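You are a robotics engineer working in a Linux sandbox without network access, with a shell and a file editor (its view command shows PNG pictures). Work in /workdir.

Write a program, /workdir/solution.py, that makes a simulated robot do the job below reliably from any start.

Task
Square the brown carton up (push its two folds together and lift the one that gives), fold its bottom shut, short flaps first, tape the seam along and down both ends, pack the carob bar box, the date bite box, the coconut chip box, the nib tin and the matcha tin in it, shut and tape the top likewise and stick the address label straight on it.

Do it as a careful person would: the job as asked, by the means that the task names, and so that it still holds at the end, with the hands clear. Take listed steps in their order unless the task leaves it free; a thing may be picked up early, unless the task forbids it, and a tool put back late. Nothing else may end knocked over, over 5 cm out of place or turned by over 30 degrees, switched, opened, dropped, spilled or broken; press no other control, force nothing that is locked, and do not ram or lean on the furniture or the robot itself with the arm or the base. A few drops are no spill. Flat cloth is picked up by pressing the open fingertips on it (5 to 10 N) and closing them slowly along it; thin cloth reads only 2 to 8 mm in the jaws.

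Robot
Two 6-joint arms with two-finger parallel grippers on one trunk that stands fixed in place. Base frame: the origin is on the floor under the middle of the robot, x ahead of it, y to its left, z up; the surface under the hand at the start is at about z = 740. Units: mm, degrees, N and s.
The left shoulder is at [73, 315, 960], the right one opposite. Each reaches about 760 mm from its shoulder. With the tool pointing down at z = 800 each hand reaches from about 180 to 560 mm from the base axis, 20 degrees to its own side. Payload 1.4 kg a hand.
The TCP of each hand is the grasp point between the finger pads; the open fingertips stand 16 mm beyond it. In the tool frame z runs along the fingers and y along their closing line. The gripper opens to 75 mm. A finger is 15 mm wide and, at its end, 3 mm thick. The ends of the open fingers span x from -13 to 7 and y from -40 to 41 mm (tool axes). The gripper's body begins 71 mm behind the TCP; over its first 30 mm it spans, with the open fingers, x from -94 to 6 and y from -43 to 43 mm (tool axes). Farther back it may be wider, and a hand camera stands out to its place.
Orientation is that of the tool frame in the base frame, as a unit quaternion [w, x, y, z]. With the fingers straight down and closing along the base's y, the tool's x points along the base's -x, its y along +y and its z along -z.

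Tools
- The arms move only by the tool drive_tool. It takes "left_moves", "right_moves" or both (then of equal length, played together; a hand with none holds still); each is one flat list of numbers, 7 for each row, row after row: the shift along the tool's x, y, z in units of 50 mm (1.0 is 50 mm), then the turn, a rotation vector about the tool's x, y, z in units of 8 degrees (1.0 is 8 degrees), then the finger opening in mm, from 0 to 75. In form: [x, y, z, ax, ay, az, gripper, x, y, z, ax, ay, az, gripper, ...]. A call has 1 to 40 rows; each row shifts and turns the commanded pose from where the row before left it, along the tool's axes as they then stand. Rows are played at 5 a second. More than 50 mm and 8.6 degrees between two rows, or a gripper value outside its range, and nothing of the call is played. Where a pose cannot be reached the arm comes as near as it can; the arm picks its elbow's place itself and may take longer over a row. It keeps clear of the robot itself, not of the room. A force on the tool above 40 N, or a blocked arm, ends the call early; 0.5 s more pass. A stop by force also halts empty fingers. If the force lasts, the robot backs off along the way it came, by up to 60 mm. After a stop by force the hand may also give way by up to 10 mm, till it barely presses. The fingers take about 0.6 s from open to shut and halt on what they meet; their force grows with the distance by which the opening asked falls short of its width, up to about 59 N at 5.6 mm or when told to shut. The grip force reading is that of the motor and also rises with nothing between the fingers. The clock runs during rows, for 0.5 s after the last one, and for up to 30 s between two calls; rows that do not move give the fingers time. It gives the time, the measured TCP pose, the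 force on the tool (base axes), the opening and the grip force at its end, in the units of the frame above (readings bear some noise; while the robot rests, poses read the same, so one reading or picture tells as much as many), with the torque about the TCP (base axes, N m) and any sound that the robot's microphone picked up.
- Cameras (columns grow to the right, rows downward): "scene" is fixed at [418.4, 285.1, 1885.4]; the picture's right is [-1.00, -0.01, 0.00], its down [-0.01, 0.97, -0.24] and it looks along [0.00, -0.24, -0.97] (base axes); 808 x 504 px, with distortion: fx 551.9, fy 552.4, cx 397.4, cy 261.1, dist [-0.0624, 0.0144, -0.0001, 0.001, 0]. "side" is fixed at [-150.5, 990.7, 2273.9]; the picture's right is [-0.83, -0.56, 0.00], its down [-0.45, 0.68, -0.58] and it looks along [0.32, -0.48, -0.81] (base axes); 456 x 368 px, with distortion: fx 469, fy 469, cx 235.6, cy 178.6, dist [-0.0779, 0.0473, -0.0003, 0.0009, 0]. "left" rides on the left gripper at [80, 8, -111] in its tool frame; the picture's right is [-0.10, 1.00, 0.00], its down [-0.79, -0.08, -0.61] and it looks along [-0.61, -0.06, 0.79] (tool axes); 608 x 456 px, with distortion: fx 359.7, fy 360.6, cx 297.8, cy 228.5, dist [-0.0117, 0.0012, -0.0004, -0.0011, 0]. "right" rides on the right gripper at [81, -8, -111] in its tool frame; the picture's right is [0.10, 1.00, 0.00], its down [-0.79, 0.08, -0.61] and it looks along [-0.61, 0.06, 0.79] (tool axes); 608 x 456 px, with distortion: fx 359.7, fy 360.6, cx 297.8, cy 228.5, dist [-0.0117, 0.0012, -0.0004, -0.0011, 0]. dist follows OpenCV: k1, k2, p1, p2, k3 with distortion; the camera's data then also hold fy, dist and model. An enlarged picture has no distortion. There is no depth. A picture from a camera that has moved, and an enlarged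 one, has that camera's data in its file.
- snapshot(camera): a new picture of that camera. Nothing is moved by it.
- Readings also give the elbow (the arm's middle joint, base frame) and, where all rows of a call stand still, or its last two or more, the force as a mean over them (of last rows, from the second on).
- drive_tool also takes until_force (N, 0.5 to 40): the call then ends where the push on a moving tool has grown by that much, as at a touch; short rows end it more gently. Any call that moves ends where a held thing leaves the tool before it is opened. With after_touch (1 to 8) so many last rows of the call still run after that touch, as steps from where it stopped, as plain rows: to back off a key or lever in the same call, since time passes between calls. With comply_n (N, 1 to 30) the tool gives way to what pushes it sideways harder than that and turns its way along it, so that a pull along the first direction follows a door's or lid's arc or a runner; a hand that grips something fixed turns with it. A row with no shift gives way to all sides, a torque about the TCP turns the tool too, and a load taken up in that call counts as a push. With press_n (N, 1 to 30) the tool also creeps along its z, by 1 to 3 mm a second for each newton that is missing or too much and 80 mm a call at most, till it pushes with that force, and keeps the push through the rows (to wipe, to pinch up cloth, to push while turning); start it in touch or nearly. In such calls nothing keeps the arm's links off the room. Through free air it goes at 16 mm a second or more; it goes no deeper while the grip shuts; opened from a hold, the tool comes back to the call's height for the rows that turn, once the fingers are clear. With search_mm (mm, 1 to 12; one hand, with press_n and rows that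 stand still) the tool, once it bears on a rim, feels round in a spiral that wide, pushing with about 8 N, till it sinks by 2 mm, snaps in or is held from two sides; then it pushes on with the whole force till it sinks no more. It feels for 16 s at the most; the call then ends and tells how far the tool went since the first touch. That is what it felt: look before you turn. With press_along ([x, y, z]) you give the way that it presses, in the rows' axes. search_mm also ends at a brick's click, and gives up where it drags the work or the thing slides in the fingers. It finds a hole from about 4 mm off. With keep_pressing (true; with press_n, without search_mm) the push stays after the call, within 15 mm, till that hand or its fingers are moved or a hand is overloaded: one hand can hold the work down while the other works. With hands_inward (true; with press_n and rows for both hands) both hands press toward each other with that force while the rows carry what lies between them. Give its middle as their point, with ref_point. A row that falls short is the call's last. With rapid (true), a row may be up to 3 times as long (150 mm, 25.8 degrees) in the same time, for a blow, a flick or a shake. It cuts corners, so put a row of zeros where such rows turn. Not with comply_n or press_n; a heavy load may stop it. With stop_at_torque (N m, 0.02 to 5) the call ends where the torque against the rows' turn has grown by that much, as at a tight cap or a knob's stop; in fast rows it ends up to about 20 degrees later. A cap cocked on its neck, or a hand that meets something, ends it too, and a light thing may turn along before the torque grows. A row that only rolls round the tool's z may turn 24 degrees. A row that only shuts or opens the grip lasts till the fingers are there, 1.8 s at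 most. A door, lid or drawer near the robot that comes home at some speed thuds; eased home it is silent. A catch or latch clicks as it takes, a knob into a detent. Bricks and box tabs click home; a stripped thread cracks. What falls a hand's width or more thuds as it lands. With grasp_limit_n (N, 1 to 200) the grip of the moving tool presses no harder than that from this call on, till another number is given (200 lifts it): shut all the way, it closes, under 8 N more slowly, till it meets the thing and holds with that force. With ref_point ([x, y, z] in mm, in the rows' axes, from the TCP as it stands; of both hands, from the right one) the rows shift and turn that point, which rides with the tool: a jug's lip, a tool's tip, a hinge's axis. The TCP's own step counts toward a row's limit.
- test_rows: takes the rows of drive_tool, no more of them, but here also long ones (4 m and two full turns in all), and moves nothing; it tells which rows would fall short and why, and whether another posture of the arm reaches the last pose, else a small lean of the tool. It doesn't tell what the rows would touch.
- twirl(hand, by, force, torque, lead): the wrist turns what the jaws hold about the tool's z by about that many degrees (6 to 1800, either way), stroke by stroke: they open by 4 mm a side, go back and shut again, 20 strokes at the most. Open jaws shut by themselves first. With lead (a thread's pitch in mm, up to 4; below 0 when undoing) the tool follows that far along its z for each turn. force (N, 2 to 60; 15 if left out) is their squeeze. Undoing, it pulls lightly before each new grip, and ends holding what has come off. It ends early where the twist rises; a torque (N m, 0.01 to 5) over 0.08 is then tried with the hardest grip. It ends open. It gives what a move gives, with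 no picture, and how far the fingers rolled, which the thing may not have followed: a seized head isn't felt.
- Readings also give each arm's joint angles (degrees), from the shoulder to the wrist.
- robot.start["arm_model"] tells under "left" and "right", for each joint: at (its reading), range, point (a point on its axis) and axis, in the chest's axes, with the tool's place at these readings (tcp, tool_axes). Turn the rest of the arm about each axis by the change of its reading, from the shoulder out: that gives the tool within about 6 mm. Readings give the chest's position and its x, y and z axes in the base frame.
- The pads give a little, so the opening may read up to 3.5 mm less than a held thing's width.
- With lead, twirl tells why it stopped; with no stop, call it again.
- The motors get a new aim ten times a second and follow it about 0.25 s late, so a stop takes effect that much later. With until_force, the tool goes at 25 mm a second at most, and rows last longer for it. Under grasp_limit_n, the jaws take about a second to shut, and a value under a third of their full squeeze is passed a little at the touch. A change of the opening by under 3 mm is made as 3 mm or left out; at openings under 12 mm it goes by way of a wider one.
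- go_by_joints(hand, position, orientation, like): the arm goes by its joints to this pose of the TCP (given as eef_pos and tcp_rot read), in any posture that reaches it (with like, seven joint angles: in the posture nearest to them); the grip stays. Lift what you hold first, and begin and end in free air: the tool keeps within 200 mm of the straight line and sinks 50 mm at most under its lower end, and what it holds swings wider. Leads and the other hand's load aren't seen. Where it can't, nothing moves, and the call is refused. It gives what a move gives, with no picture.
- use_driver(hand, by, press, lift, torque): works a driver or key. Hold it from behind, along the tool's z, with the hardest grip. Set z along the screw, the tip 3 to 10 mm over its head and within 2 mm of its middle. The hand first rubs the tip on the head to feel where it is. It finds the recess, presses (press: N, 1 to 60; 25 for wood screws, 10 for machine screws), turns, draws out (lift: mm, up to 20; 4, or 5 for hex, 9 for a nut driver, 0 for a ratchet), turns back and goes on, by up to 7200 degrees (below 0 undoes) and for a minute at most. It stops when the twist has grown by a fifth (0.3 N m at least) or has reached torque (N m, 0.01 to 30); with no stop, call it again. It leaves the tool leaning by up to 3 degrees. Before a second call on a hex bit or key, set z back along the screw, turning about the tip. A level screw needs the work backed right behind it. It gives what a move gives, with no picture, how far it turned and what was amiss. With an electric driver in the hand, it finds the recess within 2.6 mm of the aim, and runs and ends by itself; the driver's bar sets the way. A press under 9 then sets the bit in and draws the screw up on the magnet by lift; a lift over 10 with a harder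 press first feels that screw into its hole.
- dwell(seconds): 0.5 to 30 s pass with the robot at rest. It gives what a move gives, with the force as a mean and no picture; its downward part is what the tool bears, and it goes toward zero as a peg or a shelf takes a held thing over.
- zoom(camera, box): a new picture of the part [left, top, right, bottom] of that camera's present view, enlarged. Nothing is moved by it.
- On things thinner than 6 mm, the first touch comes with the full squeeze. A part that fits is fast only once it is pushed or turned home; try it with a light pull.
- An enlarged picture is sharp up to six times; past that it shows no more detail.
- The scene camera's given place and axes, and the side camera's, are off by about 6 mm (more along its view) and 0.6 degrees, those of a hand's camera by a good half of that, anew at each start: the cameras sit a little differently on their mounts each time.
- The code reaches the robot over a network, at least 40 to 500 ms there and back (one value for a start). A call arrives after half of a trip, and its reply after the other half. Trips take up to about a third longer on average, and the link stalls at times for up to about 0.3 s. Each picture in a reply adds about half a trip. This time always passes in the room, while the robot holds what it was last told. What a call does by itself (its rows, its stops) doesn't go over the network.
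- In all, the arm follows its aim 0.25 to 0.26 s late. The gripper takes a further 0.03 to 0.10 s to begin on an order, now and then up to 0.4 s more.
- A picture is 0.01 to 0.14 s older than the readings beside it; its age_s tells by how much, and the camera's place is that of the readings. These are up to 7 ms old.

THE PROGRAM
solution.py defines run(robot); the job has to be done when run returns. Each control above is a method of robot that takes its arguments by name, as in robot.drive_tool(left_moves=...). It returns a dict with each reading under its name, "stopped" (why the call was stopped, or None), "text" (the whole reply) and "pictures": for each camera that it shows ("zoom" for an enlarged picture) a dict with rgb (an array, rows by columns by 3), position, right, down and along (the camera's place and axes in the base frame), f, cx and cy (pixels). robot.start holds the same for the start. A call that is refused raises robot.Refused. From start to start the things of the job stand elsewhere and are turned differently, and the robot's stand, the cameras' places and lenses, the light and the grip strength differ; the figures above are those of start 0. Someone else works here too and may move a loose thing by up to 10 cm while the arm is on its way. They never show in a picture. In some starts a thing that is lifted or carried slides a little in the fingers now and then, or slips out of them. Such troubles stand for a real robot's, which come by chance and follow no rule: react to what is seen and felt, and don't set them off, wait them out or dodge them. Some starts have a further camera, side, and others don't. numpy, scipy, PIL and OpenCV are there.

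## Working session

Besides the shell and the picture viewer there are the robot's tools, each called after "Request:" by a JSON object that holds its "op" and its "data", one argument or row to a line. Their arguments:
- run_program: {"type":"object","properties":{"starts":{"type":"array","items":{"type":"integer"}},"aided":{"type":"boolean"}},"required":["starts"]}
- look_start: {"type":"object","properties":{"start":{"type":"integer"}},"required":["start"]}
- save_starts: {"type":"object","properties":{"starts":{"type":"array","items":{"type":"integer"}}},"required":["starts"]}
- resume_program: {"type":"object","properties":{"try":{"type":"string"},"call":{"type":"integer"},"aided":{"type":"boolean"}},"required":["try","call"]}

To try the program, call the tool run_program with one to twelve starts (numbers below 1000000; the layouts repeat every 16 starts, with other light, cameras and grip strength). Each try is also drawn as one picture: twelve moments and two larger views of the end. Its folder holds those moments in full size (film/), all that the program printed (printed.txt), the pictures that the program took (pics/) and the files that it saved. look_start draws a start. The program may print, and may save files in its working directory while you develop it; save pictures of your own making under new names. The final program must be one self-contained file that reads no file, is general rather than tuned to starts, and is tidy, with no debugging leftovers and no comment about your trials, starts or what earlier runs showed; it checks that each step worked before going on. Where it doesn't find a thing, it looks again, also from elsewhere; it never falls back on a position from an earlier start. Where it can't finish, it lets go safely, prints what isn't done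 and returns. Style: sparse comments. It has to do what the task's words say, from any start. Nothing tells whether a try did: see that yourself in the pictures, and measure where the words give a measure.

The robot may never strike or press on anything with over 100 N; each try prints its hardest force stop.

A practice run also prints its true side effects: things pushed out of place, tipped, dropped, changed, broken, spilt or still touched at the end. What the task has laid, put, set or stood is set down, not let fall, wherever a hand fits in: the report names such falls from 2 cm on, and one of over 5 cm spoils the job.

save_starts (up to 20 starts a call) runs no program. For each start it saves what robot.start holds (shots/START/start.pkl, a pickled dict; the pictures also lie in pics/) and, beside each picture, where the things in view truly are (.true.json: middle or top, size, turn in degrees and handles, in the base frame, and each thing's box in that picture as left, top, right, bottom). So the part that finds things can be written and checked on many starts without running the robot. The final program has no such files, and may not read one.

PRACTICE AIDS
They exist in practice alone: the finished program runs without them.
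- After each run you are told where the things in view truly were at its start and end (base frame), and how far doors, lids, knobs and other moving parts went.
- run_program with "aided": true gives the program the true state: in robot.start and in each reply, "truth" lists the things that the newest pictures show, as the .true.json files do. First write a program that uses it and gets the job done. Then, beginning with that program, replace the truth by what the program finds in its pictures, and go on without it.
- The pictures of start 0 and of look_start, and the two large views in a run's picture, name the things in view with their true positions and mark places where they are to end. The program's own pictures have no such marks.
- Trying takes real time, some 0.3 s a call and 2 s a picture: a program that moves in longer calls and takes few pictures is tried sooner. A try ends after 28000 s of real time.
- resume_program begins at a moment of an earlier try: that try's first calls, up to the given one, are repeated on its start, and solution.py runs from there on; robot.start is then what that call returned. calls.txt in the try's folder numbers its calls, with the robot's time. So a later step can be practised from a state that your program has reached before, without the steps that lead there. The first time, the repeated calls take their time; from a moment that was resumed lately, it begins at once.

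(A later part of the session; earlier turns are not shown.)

```bash
cd /workdir && sed -n 322,385p src/d_steps.py; cat lg.sh; ls runs | tail -5
```

```text
        arms.settle("right")
        arms.go("right", bridge(-4), speed=8, push=-5 * UP, ramp=9)
        arms.settle("right")
        self.take_flap(70, 48, self.flaps[0], 34)
        arms.go("left", *[self.pinch(box, 70, 48, lean, 34) for lean in (15, 28)], spin=4)
        arms.untrim("right")
        arms.go("right", bridge(40), speed=12, hold=0, push=FREE["right"])
        arms.shift("right", box.axes @ V(-10, -50, 70), hold=0)
        arms.park("right")

    def fold_long(self):
        """One long flap is always held over the short ones; loose, they would rise and jam the other."""
        arms, (far, near) = self.arms, self.flaps[:2]
        if near < FOLDED:
            self.trap_short() if far < FOLDED else self.take_flap(70, 48, far, 34)
            arms.go("left", *[self.pinch(self.box, 70, 48, lean, 34) for lean in (42, 56)], spin=4)
            self.tow(self.tape_at, 70, 48, 56, 34)
        way_back = self.fold({"right": (V(0, -15, 0), ry(-33) @ DOWN, 70)}, 76.7, self.top - 2, 86, max(near - 8, 0))
        arms.move(push={"left": FREE["left"], "right": -10 * UP})
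        if near < FOLDED:
            arms.go("left", *[self.pinch(self.box, 70, 48, lean, 34) for lean in (36, 16)], spin=5)
            self.leave_flap(70, 48, 16, 34)
        way_back.update(self.fold({"left": (V(0, 10, 0), along_seam(27, 25), 0)}, 76.7, self.top - 2, 86, brace=10))
        self.leave_folds(way_back)

    def fold_flaps(self):
        """Folds the short flaps, then the long ones, going by what the flaps are seen to do."""
        for _ in range(7):
            long, short = self.flaps[:2], min(self.flaps[2:])
            if short < FOLDED < max(long):
                break
            if min(long) > FOLDED:
                return
            if max(long) < FOLDED:
                self.place(self.fold_at, 25, 8)
            self.attempt(self.fold_short if short < FOLDED else self.fold_long)
            self.see_box(flaps=[0, 0, 55, 55] if short < FOLDED else [48, 48, 88, 88])
        raise Trouble("the flaps would not stay folded")

    def at_gun(self, place, spot, attitude, up, grip=None):
        return place.at(*spot + UP * (GUN_Z + up)), place.axes @ attitude, grip

    def grasp_gun(self, spot, attitude):
        arms = self.arms
        arms.go("right", self.at_gun(self.gun, spot, attitude, 120, 60), by_joints=True, spin=8, hold=0)
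        arms.go("right", self.at_gun(self.gun, spot, attitude, 35))
        arms.settle("right")
        self.eyes.below("right", see_gun, self.gun, 0.4)
        arms.go("right", self.at_gun(self.gun, spot, attitude, 0), speed=8)
        arms.fingers("right", 0, hold=4, grasp_limit_n=200)
        self.note("handle", arms.width("right"))
        arms.untrim("right")
        arms.go("right", self.at_gun(self.gun, spot, attitude, 24), speed=6, push=3.5 * UP)

    def lay_gun(self, place, spot, attitude):
        arms = self.arms
        arms.go("right", self.at_gun(place, spot, attitude, 24), speed=10, spin=5)
        arms.settle("right", times=2)
        arms.go("right", self.at_gun(place, spot, attitude, 0), speed=5, push=FREE["right"], ramp=9)
        arms.fingers("right", 60)
        arms.untrim("right")
        arms.go("right", self.at_gun(place, spot, attitude, 120), hold=0)
        arms.park("right")
        self.gun = self.eyes.gun(place)
#!/bin/bash
# lg.sh run [pattern]: short log of every start of a run
for d in /workdir/runs/$1_*; do echo "--- $(basename $d)"; grep -E "${2:-FAILED|STOP|MISSED|!!|==|build}" $d/log.txt | sed -E 's/== ([a-z_]+) done (#[0-9]+) t[0-9]+/\1\2/' | cut -c1-${3:-130} | awk '/^[a-z_]+#/{printf "%s ",$0;n=1;next}{if(n)print "";n=0;print}END{if(n)print ""}'; done
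105_start0
106_start0
107_start1
107_start6
107_start9
```

```bash
cd /workdir && cat src/a_geometry.py src/b_arms.py
```

```text
"""Squares up the brown carton, tapes its bottom, packs it, tapes its top and labels it."""
import re
from contextlib import suppress

import cv2
import numpy as np
from scipy import ndimage
from scipy.optimize import least_squares, minimize
from scipy.spatial.transform import Rotation

rad, deg = np.radians, np.degrees
TABLE = 740.0
UP = np.array([0.0, 0.0, 1.0])
DOWN = np.diag([-1.0, 1.0, -1.0])
SIDE = {"left": 1, "right": -1}
LOW = np.array([-148, -88, 17, -88, 2, -118.0])
HIGH = np.array([173, 118, 175, 88, 178, 118.0])
STIFFNESS = np.array([78, 80, 80, 28, 11, 10.0])  # N m per radian


class Trouble(Exception):
    """A step did not have its effect."""


def V(*a):
    return np.array(a, float)


def unit(v):
    return np.asarray(v, float) / np.linalg.norm(v)


def rx(a):
    c, s = np.cos(rad(a)), np.sin(rad(a))
    return np.array([[1, 0, 0], [0, c, -s], [0, s, c]])


def ry(a):
    c, s = np.cos(rad(a)), np.sin(rad(a))
    return np.array([[c, 0, s], [0, 1, 0], [-s, 0, c]])


def rz(a):
    c, s = np.cos(rad(a)), np.sin(rad(a))
    return np.array([[c, -s, 0], [s, c, 0], [0, 0, 1]])


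def rotvec(R):
    return deg(Rotation.from_matrix(R).as_rotvec())


def from_rotvec(v):
    return Rotation.from_rotvec(rad(v)).as_matrix()


def wrap(a, period=360.0):
    return (a + period / 2) % period - period / 2


def heading(v):
    return deg(np.arctan2(v[1], v[0]))


class Place:
    """A level frame on the table. A carton's seam runs along its y."""

    def __init__(self, x, y, yaw):
        self.origin, self.yaw, self.axes = V(x, y, TABLE), float(yaw), rz(yaw)

    def numbers(self):
        return V(*self.origin[:2], self.yaw)

    def at(self, x, y, z):
        return self.origin + self.axes @ V(x, y, z)

    def local(self, p):
        return (p - self.origin) @ self.axes

    def tip(self, x, y, z, attitude, grip=None):
        """Waypoint that puts the fingertips at a point of this frame."""
        R = self.axes @ attitude
        return self.at(x, y, z) - 16 * R[:, 2], R, grip

    def moved(self, x=0, y=0, yaw=0):
        return Place(*self.at(x, y, 0)[:2], self.yaw + yaw)

    def towards(self, other, k):
        return Place(*(self.origin + k * (other.origin - self.origin))[:2], self.yaw + k * (other.yaw - self.yaw))

    def near(self, other, mm, degrees):
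        return np.linalg.norm(self.origin - other.origin) < mm and abs(self.yaw - other.yaw) < degrees


def shoulder(hand):
    return V(60, 300 * SIDE[hand], 960)


def ik(hand, p, R):
    """Joint angles for a TCP pose and their least margin to a limit, in degrees."""
    s = SIDE[hand]
    w = p - R @ V(44, 0, 166.3) - shoulder(hand)
    yaw = heading(w)
    N = rz(-yaw) @ R @ DOWN
    lean = deg(np.arcsin(np.clip(-N[1, 2], -1, 1)))
    pitch = deg(np.arctan2(N[0, 2], N[2, 2]))
    roll = deg(np.arctan2(N[1, 0], N[1, 1]))
    r = np.hypot(w[0], w[1]) - 20 + 74 * np.sin(rad(pitch))
    h = w[2] + 74 * np.cos(rad(pitch))
    span = np.hypot(r, h)
    d = np.clip(span, 20, 516.2)
    q2 = deg(np.arctan2(r, h) - np.arccos((d * d + 264 ** 2 - 252.24 ** 2) / (2 * 264 * d)))
    q3 = deg(np.arccos((d * d - 264 ** 2 - 252.24 ** 2) / (2 * 264 * 252.24))) + 13.76
    q = V(-s * yaw, q2, q3, wrap(pitch + 180 - q2 - q3), 90 + s * lean, s * roll)
    return q, min(np.min(q - LOW), np.min(HIGH - q), (512 - span) / 1.5)


def links(hand, q):
    """Shoulder, elbow, wrist pitch, wrist centre, TCP and tool axes for joint angles."""
    s = SIDE[hand]
    Z = rz(-s * q[0])
    a = shoulder(hand) + Z @ V(20, 0, 0)
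    b = a + Z @ ry(q[1]) @ V(0, 0, 264)
    c = b + Z @ ry(q[1] + q[2] - 90) @ V(245, 0, 60)
    P = Z @ ry(q[1] + q[2] + q[3] - 180)
    w = c + P @ V(0, 0, -74)
    R = P @ rx(s * (q[4] - 90)) @ rz(s * q[5]) @ DOWN
    return a, b, c, w, w + R @ V(44, 0, 166.3), R


def jacobian(hand, q):
    """TCP shift (m) and turn for one radian of each joint."""
    p, R = links(hand, q)[4:]
    J = np.zeros((6, 6))
    for i in range(6):
        p1, R1 = links(hand, q + 0.01 * np.eye(6)[i])[4:]
        D = R1 @ R.T
        J[:, i] = np.r_[(p1 - p) / 1000, D[2, 1], D[0, 2], D[1, 0]] / rad(0.01)
    return J


def sag(hand, q):
    """Degrees by which the links give under their own weight, unseen by the readings."""
    a, b, c, w, p, R = links(hand, q)
    pitch, centre = rz(-SIDE[hand] * q[0])[:, 1], p + R @ V(-25, 0, -110)
    lean = SIDE[hand] * np.cross(pitch, (c - w) / 74)
    terms = ((pitch, centre - a + 1.5 * ((b + c) / 2 - a)), (pitch, centre - b + 0.75 * (c - b)), (pitch, centre - c), (lean, centre - w))
    torque = [0.0098 * (axis[1] * lever[0] - axis[0] * lever[1]) for axis, lever in terms]
    return V(0, *torque, 0) * V(0, 0.08, 0.05, 0.6, 1.3, 0)


class Build:
    """How an arm departs from its readings: joint zeros, the base's shift and turn, the camera's shift and turn."""
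    SPREAD = np.repeat([3, 3, 15, 2, 2.5, 0.3], 3)

    def __init__(self, hand, numbers=np.zeros(18)):
        self.hand, self.numbers, self.pivot = hand, numbers, shoulder(hand)
        self.zeros, self.shift, self.turn = numbers[:6], numbers[6:9], from_rotvec(numbers[9:12])
        self.camera_shift, self.camera_turn = numbers[12:15], from_rotvec(numbers[15:])

    def links(self, q):
        *points, R = links(self.hand, q + self.zeros + sag(self.hand, q))
        return *(self.pivot + self.shift + (points - self.pivot) @ self.turn.T), self.turn @ R

    def joints(self, p, R):
        q = ik(self.hand, self.pivot + (p - self.shift - self.pivot) @ self.turn, self.turn.T @ R)[0] - self.zeros
        return q - sag(self.hand, q)

    def camera(self, q, position, axes):
        """True place of the hand's camera from the place that is given."""
        (p0, R0), (p, R) = links(self.hand, q)[4:], self.links(q)[4:]
        return p + R @ ((position - p0) @ R0 + self.camera_shift), R @ R0.T @ axes @ self.camera_turn


def margin(hand, waypoints):
    return min(ik(hand, *w[:2])[1] for w in waypoints)


STAY = (None, None, None)
FREE = {"left": V(0, 0, 0), "right": V(0, 0, 0)}


def both(*pairs, hands=SIDE):
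    return {hand: [pair[hand] for pair in pairs] for hand in hands}


class Arms:
    """Drives the arms along waypoints (position, axes, opening), making up for their soft, sticky joints."""

    def __init__(self, robot):
        self.robot, self.now = robot, robot.start
        self.build = {h: Build(h) for h in SIDE}
        self.aim, self.sent = {h: self.pose(h) for h in SIDE}, {h: self.reading(h) for h in SIDE}
        self.grip = {h: float(np.clip(self.width(h), 0, 75)) for h in SIDE}
        self.sense, self.wrench, self.offset = ({h: np.zeros(6) for h in SIDE} for _ in range(3))
        self.sounds, self.rest = [], {h: (V(290, 350 * s, 1010), ry(-20) @ DOWN) for h, s in SIDE.items()}

    def call(self, control, **arguments):
        try:
            reply = getattr(self.robot, control)(**arguments)
        except self.robot.Refused as refusal:
            raise Trouble(f"{control} was refused: {refusal}")
        if "left_eef_pos" in reply:
            self.now = reply
        for line in re.findall(r"heard: (.*)", reply["text"]):
            self.sounds += re.findall(r"[a-z]+", line)
        return reply

    def reading(self, hand):
        w, x, y, z = self.now[hand + "_tcp_rot"]
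        return V(*self.now[hand + "_eef_pos"]), Rotation.from_quat([x, y, z, w]).as_matrix()

    def joints(self, hand):
        return ik(hand, *self.reading(hand))[0]

    def pose(self, hand):
        return self.build[hand].links(self.joints(hand))[4:]

    def tip(self, hand):
        p, R = self.pose(hand)
        return p + 16 * R[:, 2]

    def width(self, hand):
        return self.now[hand + "_gripper_width"]

    def dwell(self, seconds):
        self.call("dwell", seconds=seconds)

    def by_joints(self, hand, p, R):
        """Also makes sure that the robot's commanded pose is the one that later rows count from."""
        asked = links(hand, np.clip(self.build[hand].joints(p, R), LOW + 3, HIGH - 3))[4:]
        x, y, z, w = Rotation.from_matrix(asked[1]).as_quat().tolist()
        reply = self.call("go_by_joints", hand=hand, position=asked[0].tolist(), orientation=[w, x, y, z])
        for state in (self.sense, self.wrench, self.offset):
            state[hand] = np.zeros(6)
        self.aim[hand], self.sent[hand] = (self.pose(hand), self.reading(hand)) if reply["stopped"] else ((p, R), asked)
        if reply["stopped"]:
            raise Trouble(reply["stopped"])

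    def interpolate(self, paths, speed, spin, by_joints):
        poses, at, grip = [], dict(self.aim), dict(self.grip)
        for i in range(max(map(len, paths.values()))):
            goal, n = {}, 1
            for h, path in paths.items():
                p, R, opening = path[min(i, len(path) - 1)]
                goal[h] = (at[h][0] if p is None else p, at[h][1] if R is None else R)
                grip[h] = grip[h] if opening is None else opening
                way = np.linalg.norm(goal[h][0] - at[h][0]) / speed
                n = max(n, int(np.ceil(max(way, np.linalg.norm(rotvec(at[h][1].T @ goal[h][1])) / spin) - 1e-6)))
            for k in np.arange(1, n + 1) / n:
                step = {}
                for h, (p, R) in goal.items():
                    p0, R0 = at[h]
                    if by_joints:
                        arch = V(0, -min(1, 7 * k, 7 * (1 - k)) * min(6, np.linalg.norm(p - p0) / 40), 0, 0, 0, 0)
                        step[h] = (*links(h, (1 - k) * ik(h, p0, R0)[0] + k * ik(h, p, R)[0] + arch)[4:], grip[h])
                    else:
                        step[h] = (p0 + k * (p - p0), R0 @ from_rotvec(k * rotvec(R0.T @ R)), grip[h])
                poses.append(step)
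            at.update(goal)
        return poses

    def command(self, hand, q, sense, wrench):
        """The pose to ask for so that the arm stands at q and pushes with the wrench."""
        reach = np.linalg.norm((links(hand, q)[3] - shoulder(hand))[:2])
        friction = V(0.27, 0.95 + 0.003 * (reach - 330), 0.87, 0.72, 0.6, 0.55)
        give = deg(jacobian(hand, q).T @ wrench / STIFFNESS) if wrench.any() else 0
        return links(hand, np.clip(q + give + friction * sense + self.offset[hand], LOW + 3, HIGH - 3))[4:]

    def move(self, left=None, right=None, speed=30, spin=6, hold=2, push=None, ramp=3, by_joints=False,
             again=2, loose=False, **options):
        """Speed and spin are per row; push gives each hand a force or wrench, reached over ramp rows and kept."""
        paths = {h: path for h, path in (("left", left), ("right", right)) if path}
        push = push or {}
        paths.update({h: [STAY] for h in push if h not in paths})
        poses = self.interpolate(paths, speed, spin, by_joints)
        poses += poses[-1:] * hold
        for h in paths:
            if margin(h, [poses[-1][h]]) < -25:
                raise Trouble(f"the {h} hand cannot reach there")
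        before, sent, rows = dict(self.wrench), dict(self.sent), []
        self.wrench.update({h: np.r_[w, np.zeros(6)][:6] for h, w in push.items()})
        joints, wanted = {h: self.build[h].joints(*self.aim[h]) for h in paths}, {h: self.wrench[h] for h in paths}
        for i, step in enumerate(poses):
            goal, n, k = {}, 1, min(1, (i + 1) / min(ramp, len(poses)))
            for h in paths:
                q = self.build[h].joints(*step[h][:2])
                self.sense[h], joints[h] = np.clip(self.sense[h] + (q - joints[h]) / 0.12, -1, 1), q
                p, R = goal[h] = self.command(h, q, self.sense[h], (1 - k) * before[h] + k * self.wrench[h])
                n = max(n, int(np.linalg.norm(p - sent[h][0]) / 49) + 1,
                        int(np.linalg.norm(rotvec(sent[h][1].T @ R)) / 8.4) + 1)
            for rest in range(n, 0, -1):
                row = {"step": i}
                for h, (p, R) in goal.items():
                    shift, turn = (p - sent[h][0]) / rest, rotvec(sent[h][1].T @ R) / rest
                    row[h] = np.round(np.r_[sent[h][1].T @ shift / 50, turn / 8, step[h][2]], 7).tolist()
                    sent[h] = (sent[h][0] + shift, sent[h][1] @ from_rotvec(turn))
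                rows.append(row)
        for i in range(0, len(rows), 40):
            part = rows[i:i + 40]
            reply = self.call("drive_tool", **{h + "_moves": sum((row[h] for row in part), []) for h in paths}, **options)
            self.grip.update({h: part[-1][h][6] for h in paths})
            stop = reply["stopped"]
            short = [float(x) for pair in re.findall(r"short by ([\d.]+) mm and ([\d.]+)", reply["text"]) for x in pair]
            if stop or short:
                offset = dict(self.offset)
                for h in paths:
                    self.by_joints(h, *self.pose(h))
                slipped = re.search(r"row (\d+).*left the tool", stop or "")
                if (stop and not (loose and slipped)) or max(short, default=0) > 12 or not again:
                    raise Trouble(stop or "a pose was out of reach")
                rest = poses[part[min(int(slipped[1]), len(part) - 1) if slipped else -1]["step"]:]
                if slipped:
                    self.offset = offset
                return self.move(**both(*rest, hands=paths), speed=speed, spin=spin, push=wanted, again=again - 1, loose=loose,
                                 **options)
        self.sent = sent
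        self.aim.update({h: poses[-1][h][:2] for h in paths})

    def go(self, hand, *waypoints, push=None, **options):
        self.move(**{hand: list(waypoints) or [STAY]}, push=None if push is None else {hand: push}, **options)

    def shift(self, hand, by, **options):
        self.go(hand, (self.aim[hand][0] + by, None, None), **options)

    def fingers(self, hand, opening, hold=3, **options):
        self.go(hand, (None, None, opening), hold=hold, **options)

    def trim(self, hand, held=(), gain=0.7, lever=V(0, 0, 0)):
        """Offsets the joints against the pose error, except in the directions in which the lever's end is held."""
        (p, R), (p0, R0) = self.pose(hand), self.aim[hand]
        error = np.r_[(p0 - p) / 1000, rad(rotvec(R0 @ R.T))]
        for normal in held:
            error[:3] -= normal * (normal @ (error[:3] + np.cross(error[3:], lever / 1000)))
        change = deg(np.linalg.solve(jacobian(hand, ik(hand, p0, R0)[0]), error))
        self.offset[hand] = np.clip(self.offset[hand] + gain * change, -8, 8)

    def settle(self, *hands, times=1):
        for _ in range(times):
            for h in hands:
                self.trim(h)
            self.move(**{h: [STAY] for h in hands}, hold=1)

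    def untrim(self, *hands):
        for h in hands or SIDE:
            self.offset[h] = np.zeros(6)

    def park(self, *hands):
        """Takes hands that are in free air out of the cameras' way."""
        self.untrim(*hands)
        hands = hands or tuple(SIDE)
        self.move(**{h: [(*self.rest[h], None)] for h in hands},
                  speed=40, spin=8, hold=0, by_joints=True, push={h: FREE[h] for h in hands})
        for h in hands:
            self.by_joints(h, *self.aim[h])
```

```bash
cd /workdir && sed -n 268,324p src/d_steps.py; sed -n '/ready_gun done/,$p' runs/107_start9/log.txt | cut -c1-170 | head -70
```

```text
        The other hand, if one folds alone, holds against it and presses down by brace. Gives the way back.
        """
        arms, box = self.arms, self.box
        out = {h: SIDE[h] * (V(0, 1, 0) if half > 100 else V(1, 0, 0)) for h in fingers}

        def radius(a):
            return np.interp(a, [30, 90], [58, 50])

        def tips(a, away=0, up=0):
            x, z = on_flap(half, a, radius(a), PAD)
            return {h: box.tip(*spot + out[h] * (x + away) + UP * (hinge + z + up), attitude, grip)
                    for h, (spot, attitude, grip) in fingers.items()}

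        arms.move(**both(tips(start, 22, 50), hands=fingers), by_joints=True, hold=0)
        arms.move(**both(tips(start, 22), hands=fingers), speed=10)
        arms.settle(*fingers)
        arms.move(**both(tips(start), hands=fingers), speed=10)
        force, angle, stalled = {h: V(2, 0) for h in fingers}, dict.fromkeys(fingers, start), 0
        while min(angle.values()) < end and stalled < 5:
            least = min(angle.values())
            goal = min(least + 14, end + 6)
            c, s = np.cos(rad(goal - 6)), np.sin(rad(goal - 6))
            push = {h: box.axes @ (f[0] * (-c * out[h] - s * UP) + f[1] * (c * UP - s * out[h])) for h, f in force.items()}
            push.update({h: -sum(push.values()) * V(1, 1, 0) - brace * UP for h in SIDE if h not in fingers})
            arms.move(**both(tips(goal), hands=fingers), speed=8, hold=1, ramp=2, push=push)
            for h in fingers:
                p = box.local(arms.tip(h)) - fingers[h][0]
                x, z = half - p @ out[h], p[2] - hinge
                r = np.hypot(x, z)
                angle[h] = deg(np.arctan2(x, z) + np.arcsin(min(1, PAD / r)))
                force[h] = np.clip(force[h] + V((goal - angle[h] - 3) * 0.22, (radius(angle[h]) - r) * 0.2), [1, -5], [17, 6])
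            self.note("fold", goal, angle, force)
            stalled = stalled + 1 if min(angle.values()) < least + 1.5 else 0
        return both(tips(end - 20, 0, 4), tips(45, 10, 20), tips(20, 10, 55), hands=fingers)

    def leave_folds(self, way_back):
        self.arms.untrim()
        self.arms.move(**way_back, speed=15, hold=0, push=FREE)
        self.arms.park()

    def fold_short(self):
        """Two spread fingertips on each flap also keep the walls square."""
        fingers = {h: (V(0, 0, 0), rz(90 - 90 * s) @ along_seam(27), 52) for h, s in SIDE.items()}
        self.leave_folds(self.fold(fingers, 111.7, self.top - 5.7, 98))

    def trap_short(self):
        """Presses the short flaps flat and, as they would spring back, bends the far long flap over their edges."""
        arms, box = self.arms, self.box

        def bridge(z):
            return box.tip(-18, 59, self.top + z, rz(6) @ along_seam(-44), 0)

        arms.go("right", bridge(105), by_joints=True, hold=0)
        arms.go("right", bridge(62), speed=15)
        arms.settle("right")
        arms.go("right", bridge(-4), speed=8, push=-5 * UP, ramp=9)
        arms.settle("right")
== ready_gun done #119 t225
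#123 flap 3
#130 saw carton scene 385,-10,13 -3 1,1,0,1 0.82 err -1,-1,0 true l89 b1 f1 l0 r0
#130 !! reach right -5 417,-155,1036 17,27,57,93,63,-85
#135 fold 14 9/10 2,0/2,0
#136 fold 23 15/14 4,1/4,1
#137 fold 28 19/20 5,2/5,2
#138 fold 33 25/27 6,3/5,2
#139 fold 39 33/36 7,3/5,2
#140 fold 47 45/45 7,4/5,3
#141 fold 59 58/58 6,4/5,3
#142 fold 72 71/68 6,4/5,3
#143 fold 82 81/81 5,5/5,3
#144 fold 95 97/97 4,4/4,3
#145 fold 104 104/103 3,4/3,1
#145 !! reach right -4 410,-123,1039 22,28,56,92,63,-80
#150 saw carton scene 387,-11,13 -2 2,1,56,58 0.84 err -1,-1,0 true l90 b1 f1 l55 r57
#159 ## the right forearm leant on something, up to 5 N
#159 flap 3
#160 ## the right forearm leant on something, up to 7 N
#172 fold 14 -1 5,0
#173 fold 13 -1 7,0
#174 fold 13 -1 9,-1
#175 fold 13 0 12,-1
#176 fold 14 1 14,-1
#185 fold 14 12 2,0
#186 fold 26 13 4,0
#187 fold 27 14 6,0
#188 fold 28 16 8,1
#189 fold 30 19 10,1
#190 fold 33 20 12,1
#191 fold 34 22 14,1
#192 fold 36 24 16,1
#193 fold 38 26 17,1
#194 fold 40 27 17,1
#195 fold 41 29 17,1
#196 fold 43 30 17,1
#197 fold 44 31 17,1
#198 fold 45 32 17,1
#199 fold 46 33 17,1
#200 fold 47 35 17,0
#201 fold 49 37 17,0
#202 fold 51 39 17,0
#203 fold 53 41 17,0
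#204 fold 55 45 17,0
#205 fold 59 50 17,-1
#206 fold 64 85 12,-1
#207 fold 92 90 12,0
#212 saw carton scene 456,2,60 -2 47,1,80,94 0.82 err 0,-2,0 true l88 b46 f2 l84 r88
#216 flap 3
#224 fold 14 0 4,-1
#225 fold 14 1 7,-1
#226 fold 15 1 9,-2
#227 fold 15 2 11,-2
#228 fold 16 2 14,-3
#237 fold 14 11 2,0
#238 fold 25 13 4,0
#239 fold 27 14 6,0
#240 fold 28 18 8,1
#241 fold 32 20 10,1
#242 fold 34 21 12,1
#243 fold 35 23 14,1
#244 fold 37 25 16,0
#245 fold 39 27 17,0
#246 fold 41 29 17,0
#247 fold 43 30 17,0
#248 fold 44 32 17,0
#249 fold 46 34 17,0
#250 fold 48 35 17,0
#251 fold 49 38 17,0
```

```bash
cd /workdir && cat src/c1_view.py
```

```text
class View:
    """A picture with its camera."""

    def __init__(self, picture):
        self.rgb = picture["rgb"]
        self.size = V(*self.rgb.shape[1::-1])
        self.position, self.axes = V(*picture["position"]), V(picture["right"], picture["down"], picture["along"]).T
        self.focal, self.centre = V(picture["f"], picture.get("fy") or picture["f"]), V(picture["cx"], picture["cy"])
        self.dist = np.zeros(5) if picture.get("dist") is None else V(*picture["dist"])
        r, g, b = np.log(self.rgb.astype(np.float32) + 6).transpose(2, 0, 1)
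        self.colour = np.dstack([(r + g + b) / 3, r - b, 2 * g - r - b])  # brightness, warmth, greenness
        warmth, greenness = cv2.blur(self.colour[..., 1:], (3, 3)).transpose(2, 0, 1)
        brown = (warmth > 0.3) & (np.abs(greenness) < 0.35)
        self.wood = np.median(warmth[brown]) if brown.any() else 0.6
        self.brown = (warmth > 0.5 * self.wood) & (np.abs(greenness - 0.1) < 0.4)
        grey = cv2.morphologyEx((warmth < 0.5 * self.wood).astype(np.uint8), cv2.MORPH_OPEN, np.ones((13, 13)))
        self.clear = 1 - cv2.dilate(grey, np.ones((9, 9))).astype(np.float32)  # away from grey things
        self.near_brown = cv2.dilate(self.brown.astype(np.float32), np.ones((7, 7)))
        self.open = np.ones_like(self.clear)  # not behind the robot

    def project(self, points):
        d = (np.asarray(points, float) - self.position) @ self.axes
        x, y = np.moveaxis(d[..., :2] / np.maximum(d[..., 2:], 1), -1, 0)
        k1, k2, p1, p2, k3 = self.dist
        r = np.minimum(x * x + y * y, 2)
        g = 1 + r * (k1 + r * (k2 + r * k3))
        return self.centre + self.focal * np.stack([x * g + 2 * p1 * x * y + p2 * (r + 2 * x * x),
                                                    y * g + 2 * p2 * x * y + p1 * (r + 2 * y * y)], -1)

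    def rays(self, pixels):
        n = (np.asarray(pixels, float) - self.centre) / self.focal
        n = cv2.undistortPoints(n.reshape(-1, 1, 2), np.eye(3), self.dist).reshape(n.shape)
        return n @ self.axes[:, :2].T + self.axes[:, 2]

    def on_plane(self, pixels, z):
        d = self.rays(pixels)
        return self.position + d * ((z - self.position[2]) / np.minimum(d[..., 2:], -1e-3))

    def scale(self, point):
        """Pixels to a millimetre."""
        return self.focal[0] / np.maximum((point - self.position) @ self.axes[:, 2], 1)

    def inside(self, pixels, border=0):
        return np.all((pixels >= border) & (pixels <= self.size - 1 - border), -1)

    def sample(self, image, pixels):
        flat = pixels.reshape(len(pixels), -1, 2).astype(np.float32)
        values = cv2.remap(image, flat, None, cv2.INTER_LINEAR, borderMode=cv2.BORDER_REPLICATE)
        return values.reshape(pixels.shape[:-1] + image.shape[2:])

    def cover(self, chain, opening, own=False):
        """Marks what an arm hides; of its own arm a hand's camera sees only the gripper."""
        *points, p, R = chain
        w = opening / 2
        solids = [[(x, s * y, z) for xs, ys, z in (((-9, 8), (w - 1, w + 5), 18), ((-94, 8), (w - 3, w + 30), -68)) for x in xs for y in ys]
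                  for s in (1, -1)] + [[(x, y, z) for x in (-94, 10) for y in (-48, 48) for z in (-68, -95)]]
        for solid in solids:
            corners = p + V(*solid) @ R.T
            if own or self.scale(corners).max() < 5:
                outline = np.clip(self.project(corners), -3000, 3000).astype(np.int32)
                cv2.fillConvexPoly(self.open, cv2.convexHull(outline), 0)
        for centre, radius in [] if own else spheres(chain):
            if self.scale(centre) < 5:
                u, v = np.clip(self.project(centre), -3000, 3000)
                cv2.circle(self.open, (int(u), int(v)), int(radius * self.scale(centre)), 0, -1)
        self.clear *= self.open

    def hue(self, angle, least=0.15):
        """How strongly each pixel has the colour that lies at this angle from warm towards green."""
        along, across = (self.colour[..., 1:] @ rz(angle)[:2, :2].astype(np.float32)).transpose(2, 0, 1)
        return np.clip((along - np.abs(across) - least) / 0.35, 0, 1)

    def plan(self, image, centre, half, step):
        """The image as it lies on the level plane through centre; rows run along y, columns along x."""
        ticks = np.arange(-(half // step), half // step + 1) * step
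        pixels = self.project(centre + np.stack([*np.meshgrid(ticks, ticks), np.zeros((len(ticks),) * 2)], -1))
        blur = max(1, round(step * self.scale(centre)))
        return self.sample(cv2.blur(image, (blur | 1, blur | 1)), pixels), self.sample(self.open, pixels) * self.inside(pixels)


def spheres(chain):
    a, b, c, w, p, R = chain
    stations = (a, b, c, w, p + R @ V(-44, 0, -105))
    return [(point, 48) for line in zip(stations, stations[1:]) for point in np.linspace(*line, 8)] + [
        (p + R @ V(x, 0, -115), 22) for x in (20, 50, 80)]


def block(xs, ys, zs):
    return V(*[(x, y, z) for x in xs for y in ys for z in zs])


def drum(x, y, radius, zs):
    return V(*[(x + radius * np.cos(a), y + radius * np.sin(a), z) for a in rad(np.arange(0, 360, 15)) for z in zs])


class Pattern:
    """Convex solids that stand out in an image, less their holes, which do not; both within the outline count."""

    def __init__(self, solids, holes=(), border=6):
        self.solids, self.holes, self.border = solids, holes, border
        corners = np.vstack(solids)
        self.height, self.radius = corners[:, 2].max(), np.hypot(*corners[:, :2].T).max() + border

    def stencil(self, view, place, step):
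        centre, outlines = place.at(0, 0, self.height), []
        for solid in (*self.solids, *self.holes):
            ray = place.origin + solid @ place.axes.T - view.position
            outlines.append((view.position + ray * (centre[2] - view.position[2]) / ray[:, 2:] - centre)[:, :2] / step)
        n = int(min(max(np.abs(o).max() for o in outlines) + self.border / step + 2, 2 * self.radius / step))
        inner = np.zeros((2 * n + 1,) * 2, np.uint8)
        for i, outline in enumerate(outlines):
            hull = cv2.convexHull(np.round((outline + n) * 8).astype(np.int32))
            cv2.fillConvexPoly(inner, hull, 1 if i < len(self.solids) else 2, shift=3)
        near = cv2.distanceTransform((inner == 0).astype(np.uint8), cv2.DIST_L2, 3) <= self.border / step
        return (inner == 1).astype(np.float32), (near & (inner != 1)).astype(np.float32)

    def search(self, view, image, guess, radius, turns, step):
        """Best place within radius of the guess, and its contrast from 0 to 1."""
        values, known = view.plan(image, guess.at(0, 0, self.height), radius + 1.3 * self.radius, step)
        known = known.astype(np.float32)
        n, k, best = len(known) // 2, int(radius // step), (-9, guess)
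        window = (slice(n - k, n + k + 1),) * 2
        for turn in turns:
            means = []
            for zone, unseen in zip(self.stencil(view, guess.moved(yaw=turn), step), (0.45, 0.4)):
                total, seen = (cv2.filter2D(a, -1, zone / zone.sum(), borderType=cv2.BORDER_CONSTANT)[window]
                               for a in (values * known, known))
                means.append((total + 0.3 * unseen * (1 - seen)) / (seen + 0.3 * (1 - seen)))
            score = means[0] - means[1]
            row, column = np.unravel_index(np.argmax(score), score.shape)
            if score[row, column] > best[0]:
                best = score[row, column], Place(*guess.origin[:2] + step * V(column - k, row - k), guess.yaw + turn)
        return best[::-1]

    def find(self, view, image, guess, radius, degrees):
        for radius, degrees, step, pitch in ((radius, degrees, 2 if radius < 200 else 3, 200 / self.radius),
                                             (12, min(degrees, 7), 1, 70 / self.radius)):
            guess, score = self.search(view, image, guess, radius, grid((degrees, pitch))[:, 0], step)
        return guess, score


def pieces(lines, length=25):
    """Cuts lines (start, end, width) into short pieces. A width above zero means a dark line, else an edge."""
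    ends, widths = [], []
    for a, b, width in lines:
        points = np.linspace(a, b, max(1, round(np.linalg.norm(np.subtract(b, a)) / length)) + 1)
        ends += zip(points, points[1:])
        widths += [width] * (len(points) - 1)
    return np.array(ends), V(*widths)


class Match:
    """How strongly a picture shows each piece of a model, at each distance across it. Model maps numbers to pieces.

    Without a list of the pieces that are shown, the model lies flat, and grey things are taken to hide it.
    """

    def __init__(self, view, model, widths, numbers, reach, shown=None):
        ends = model(numbers)
        uv = view.project(ends)
        along = uv[:, 1] - uv[:, 0]
        length = np.linalg.norm(along, axis=1)
        self.normal = along[:, ::-1] * V(1, -1) / np.maximum(length, 1e-6)[:, None]
        self.middle, self.reach = uv.mean(1), reach
        self.slope = np.stack([np.sum((view.project(model(numbers + d)).mean(1) - self.middle) * self.normal, 1) / 0.1
                               for d in 0.1 * np.eye(len(numbers))], 1)
        self.offsets = np.arange(-reach, reach + 1)
        grid = (uv[:, 0, None, None] + np.linspace(0.06, 0.94, 20)[:, None] * along[:, None, None]
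                + self.offsets[:, None, None] * self.normal[:, None, None])
        profile = view.sample(view.colour, grid).mean(2)
        sharp, soft = (ndimage.gaussian_filter1d(profile, sigma, axis=1, order=1) for sigma in (0.8, 2.5))
        strength = np.maximum(np.linalg.norm(sharp * V(1, 2, 2), axis=2) - np.linalg.norm(soft * V(1, 2, 2), axis=2), 0)
        strength /= strength + 0.008
        for i in np.flatnonzero(widths):
            sigma = np.clip(0.45 * widths[i] * view.scale(ends[i, 0]), 1, 6)
            dark = np.maximum(ndimage.gaussian_filter1d(profile[i, :, 0], sigma, order=2, truncate=5) * sigma ** 2, 0)
            strength[i] = (dark / (dark + 0.015) if widths[i] < 5 else 3 * dark ** 2 / (dark ** 2 + 0.15 ** 2))
        mask, shown = (view.clear, True) if shown is None else (view.open, shown)
        self.seen = (view.sample(mask, grid) * view.inside(grid)).min(2) * ((length > 6) & shown)[:, None]
        self.strength = strength * self.seen * view.sample(view.near_brown, grid).mean(2)

    def at(self, changes, table):
        index = np.clip(np.round(changes @ self.slope.T).astype(int) + self.reach, 0, 2 * self.reach)
        return table[np.arange(len(table)), index]

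    def best(self, changes, blur):
        table = ndimage.gaussian_filter1d(ndimage.maximum_filter1d(self.strength, 2 * int(blur) + 1, axis=1), blur, axis=1)
        return changes[np.argmax(self.at(changes, table).sum(-1))]

    def targets(self, change, sigma):
        """For each piece the distance of the nearest edge, and the trust in it."""
        weight = self.strength ** 3 * np.exp(-0.5 * ((self.offsets - (self.slope @ change)[:, None]) / sigma) ** 2)
        total = weight.sum(1)
        return weight @ self.offsets / (total + 1e-9), total / (total + 0.25)

    def refine(self, spread, lead, sigmas):
        """Change of the numbers that fits best; spread is their uncertainty, lead what they have moved already."""
        change = np.zeros(len(spread))
        for sigma in sigmas:
            target, trust = self.targets(change, sigma)
            J = self.slope * trust[:, None] / 4
            change = np.linalg.solve(J.T @ self.slope + np.diag(spread ** -2.0), J.T @ target - lead / spread ** 2)
        return change

    def score(self):
        near = slice(self.reach - 2, self.reach + 3)
        seen = self.seen[:, self.reach]
        return np.minimum(self.strength[:, near].max(1), 1) @ seen / max(seen.sum(), 12)


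def grid(*axes):
    """All changes within the given (limit, step) pairs."""
    steps = [np.arange(-(limit // step), limit // step + 1) * step for limit, step in axes]
    return np.stack(np.meshgrid(*steps), -1).reshape(-1, len(axes))


def flat_lines():
    def height(y):
        return np.interp(y, [-40, 110], [12.6, 7.2])

    lines = [((-47, 110), (47, 110), 0), ((-51, -260), (51, -260), 0), ((-47, -40), (47, -40), 3)]
    for s in (1, -1):
        lines += [((47 * s, 107), (122 * s, 107), 0), ((51 * s, -257), (126 * s, -257), 0), ((51 * s, -40), (122 * s, -40), 6),
                  ((122 * s, -37), (122 * s, 107), 0), ((126 * s, -257), (126 * s, -43), 0),
                  ((47 * s, -37), (47 * s, 107), 3), ((50.7 * s, -257), (50.7 * s, -43), 3)]
    return pieces([(V(*a, height(a[1])), V(*b, height(b[1])), width) for a, b, width in lines])


FLAT_ENDS, FLAT_WIDTHS = flat_lines()
```

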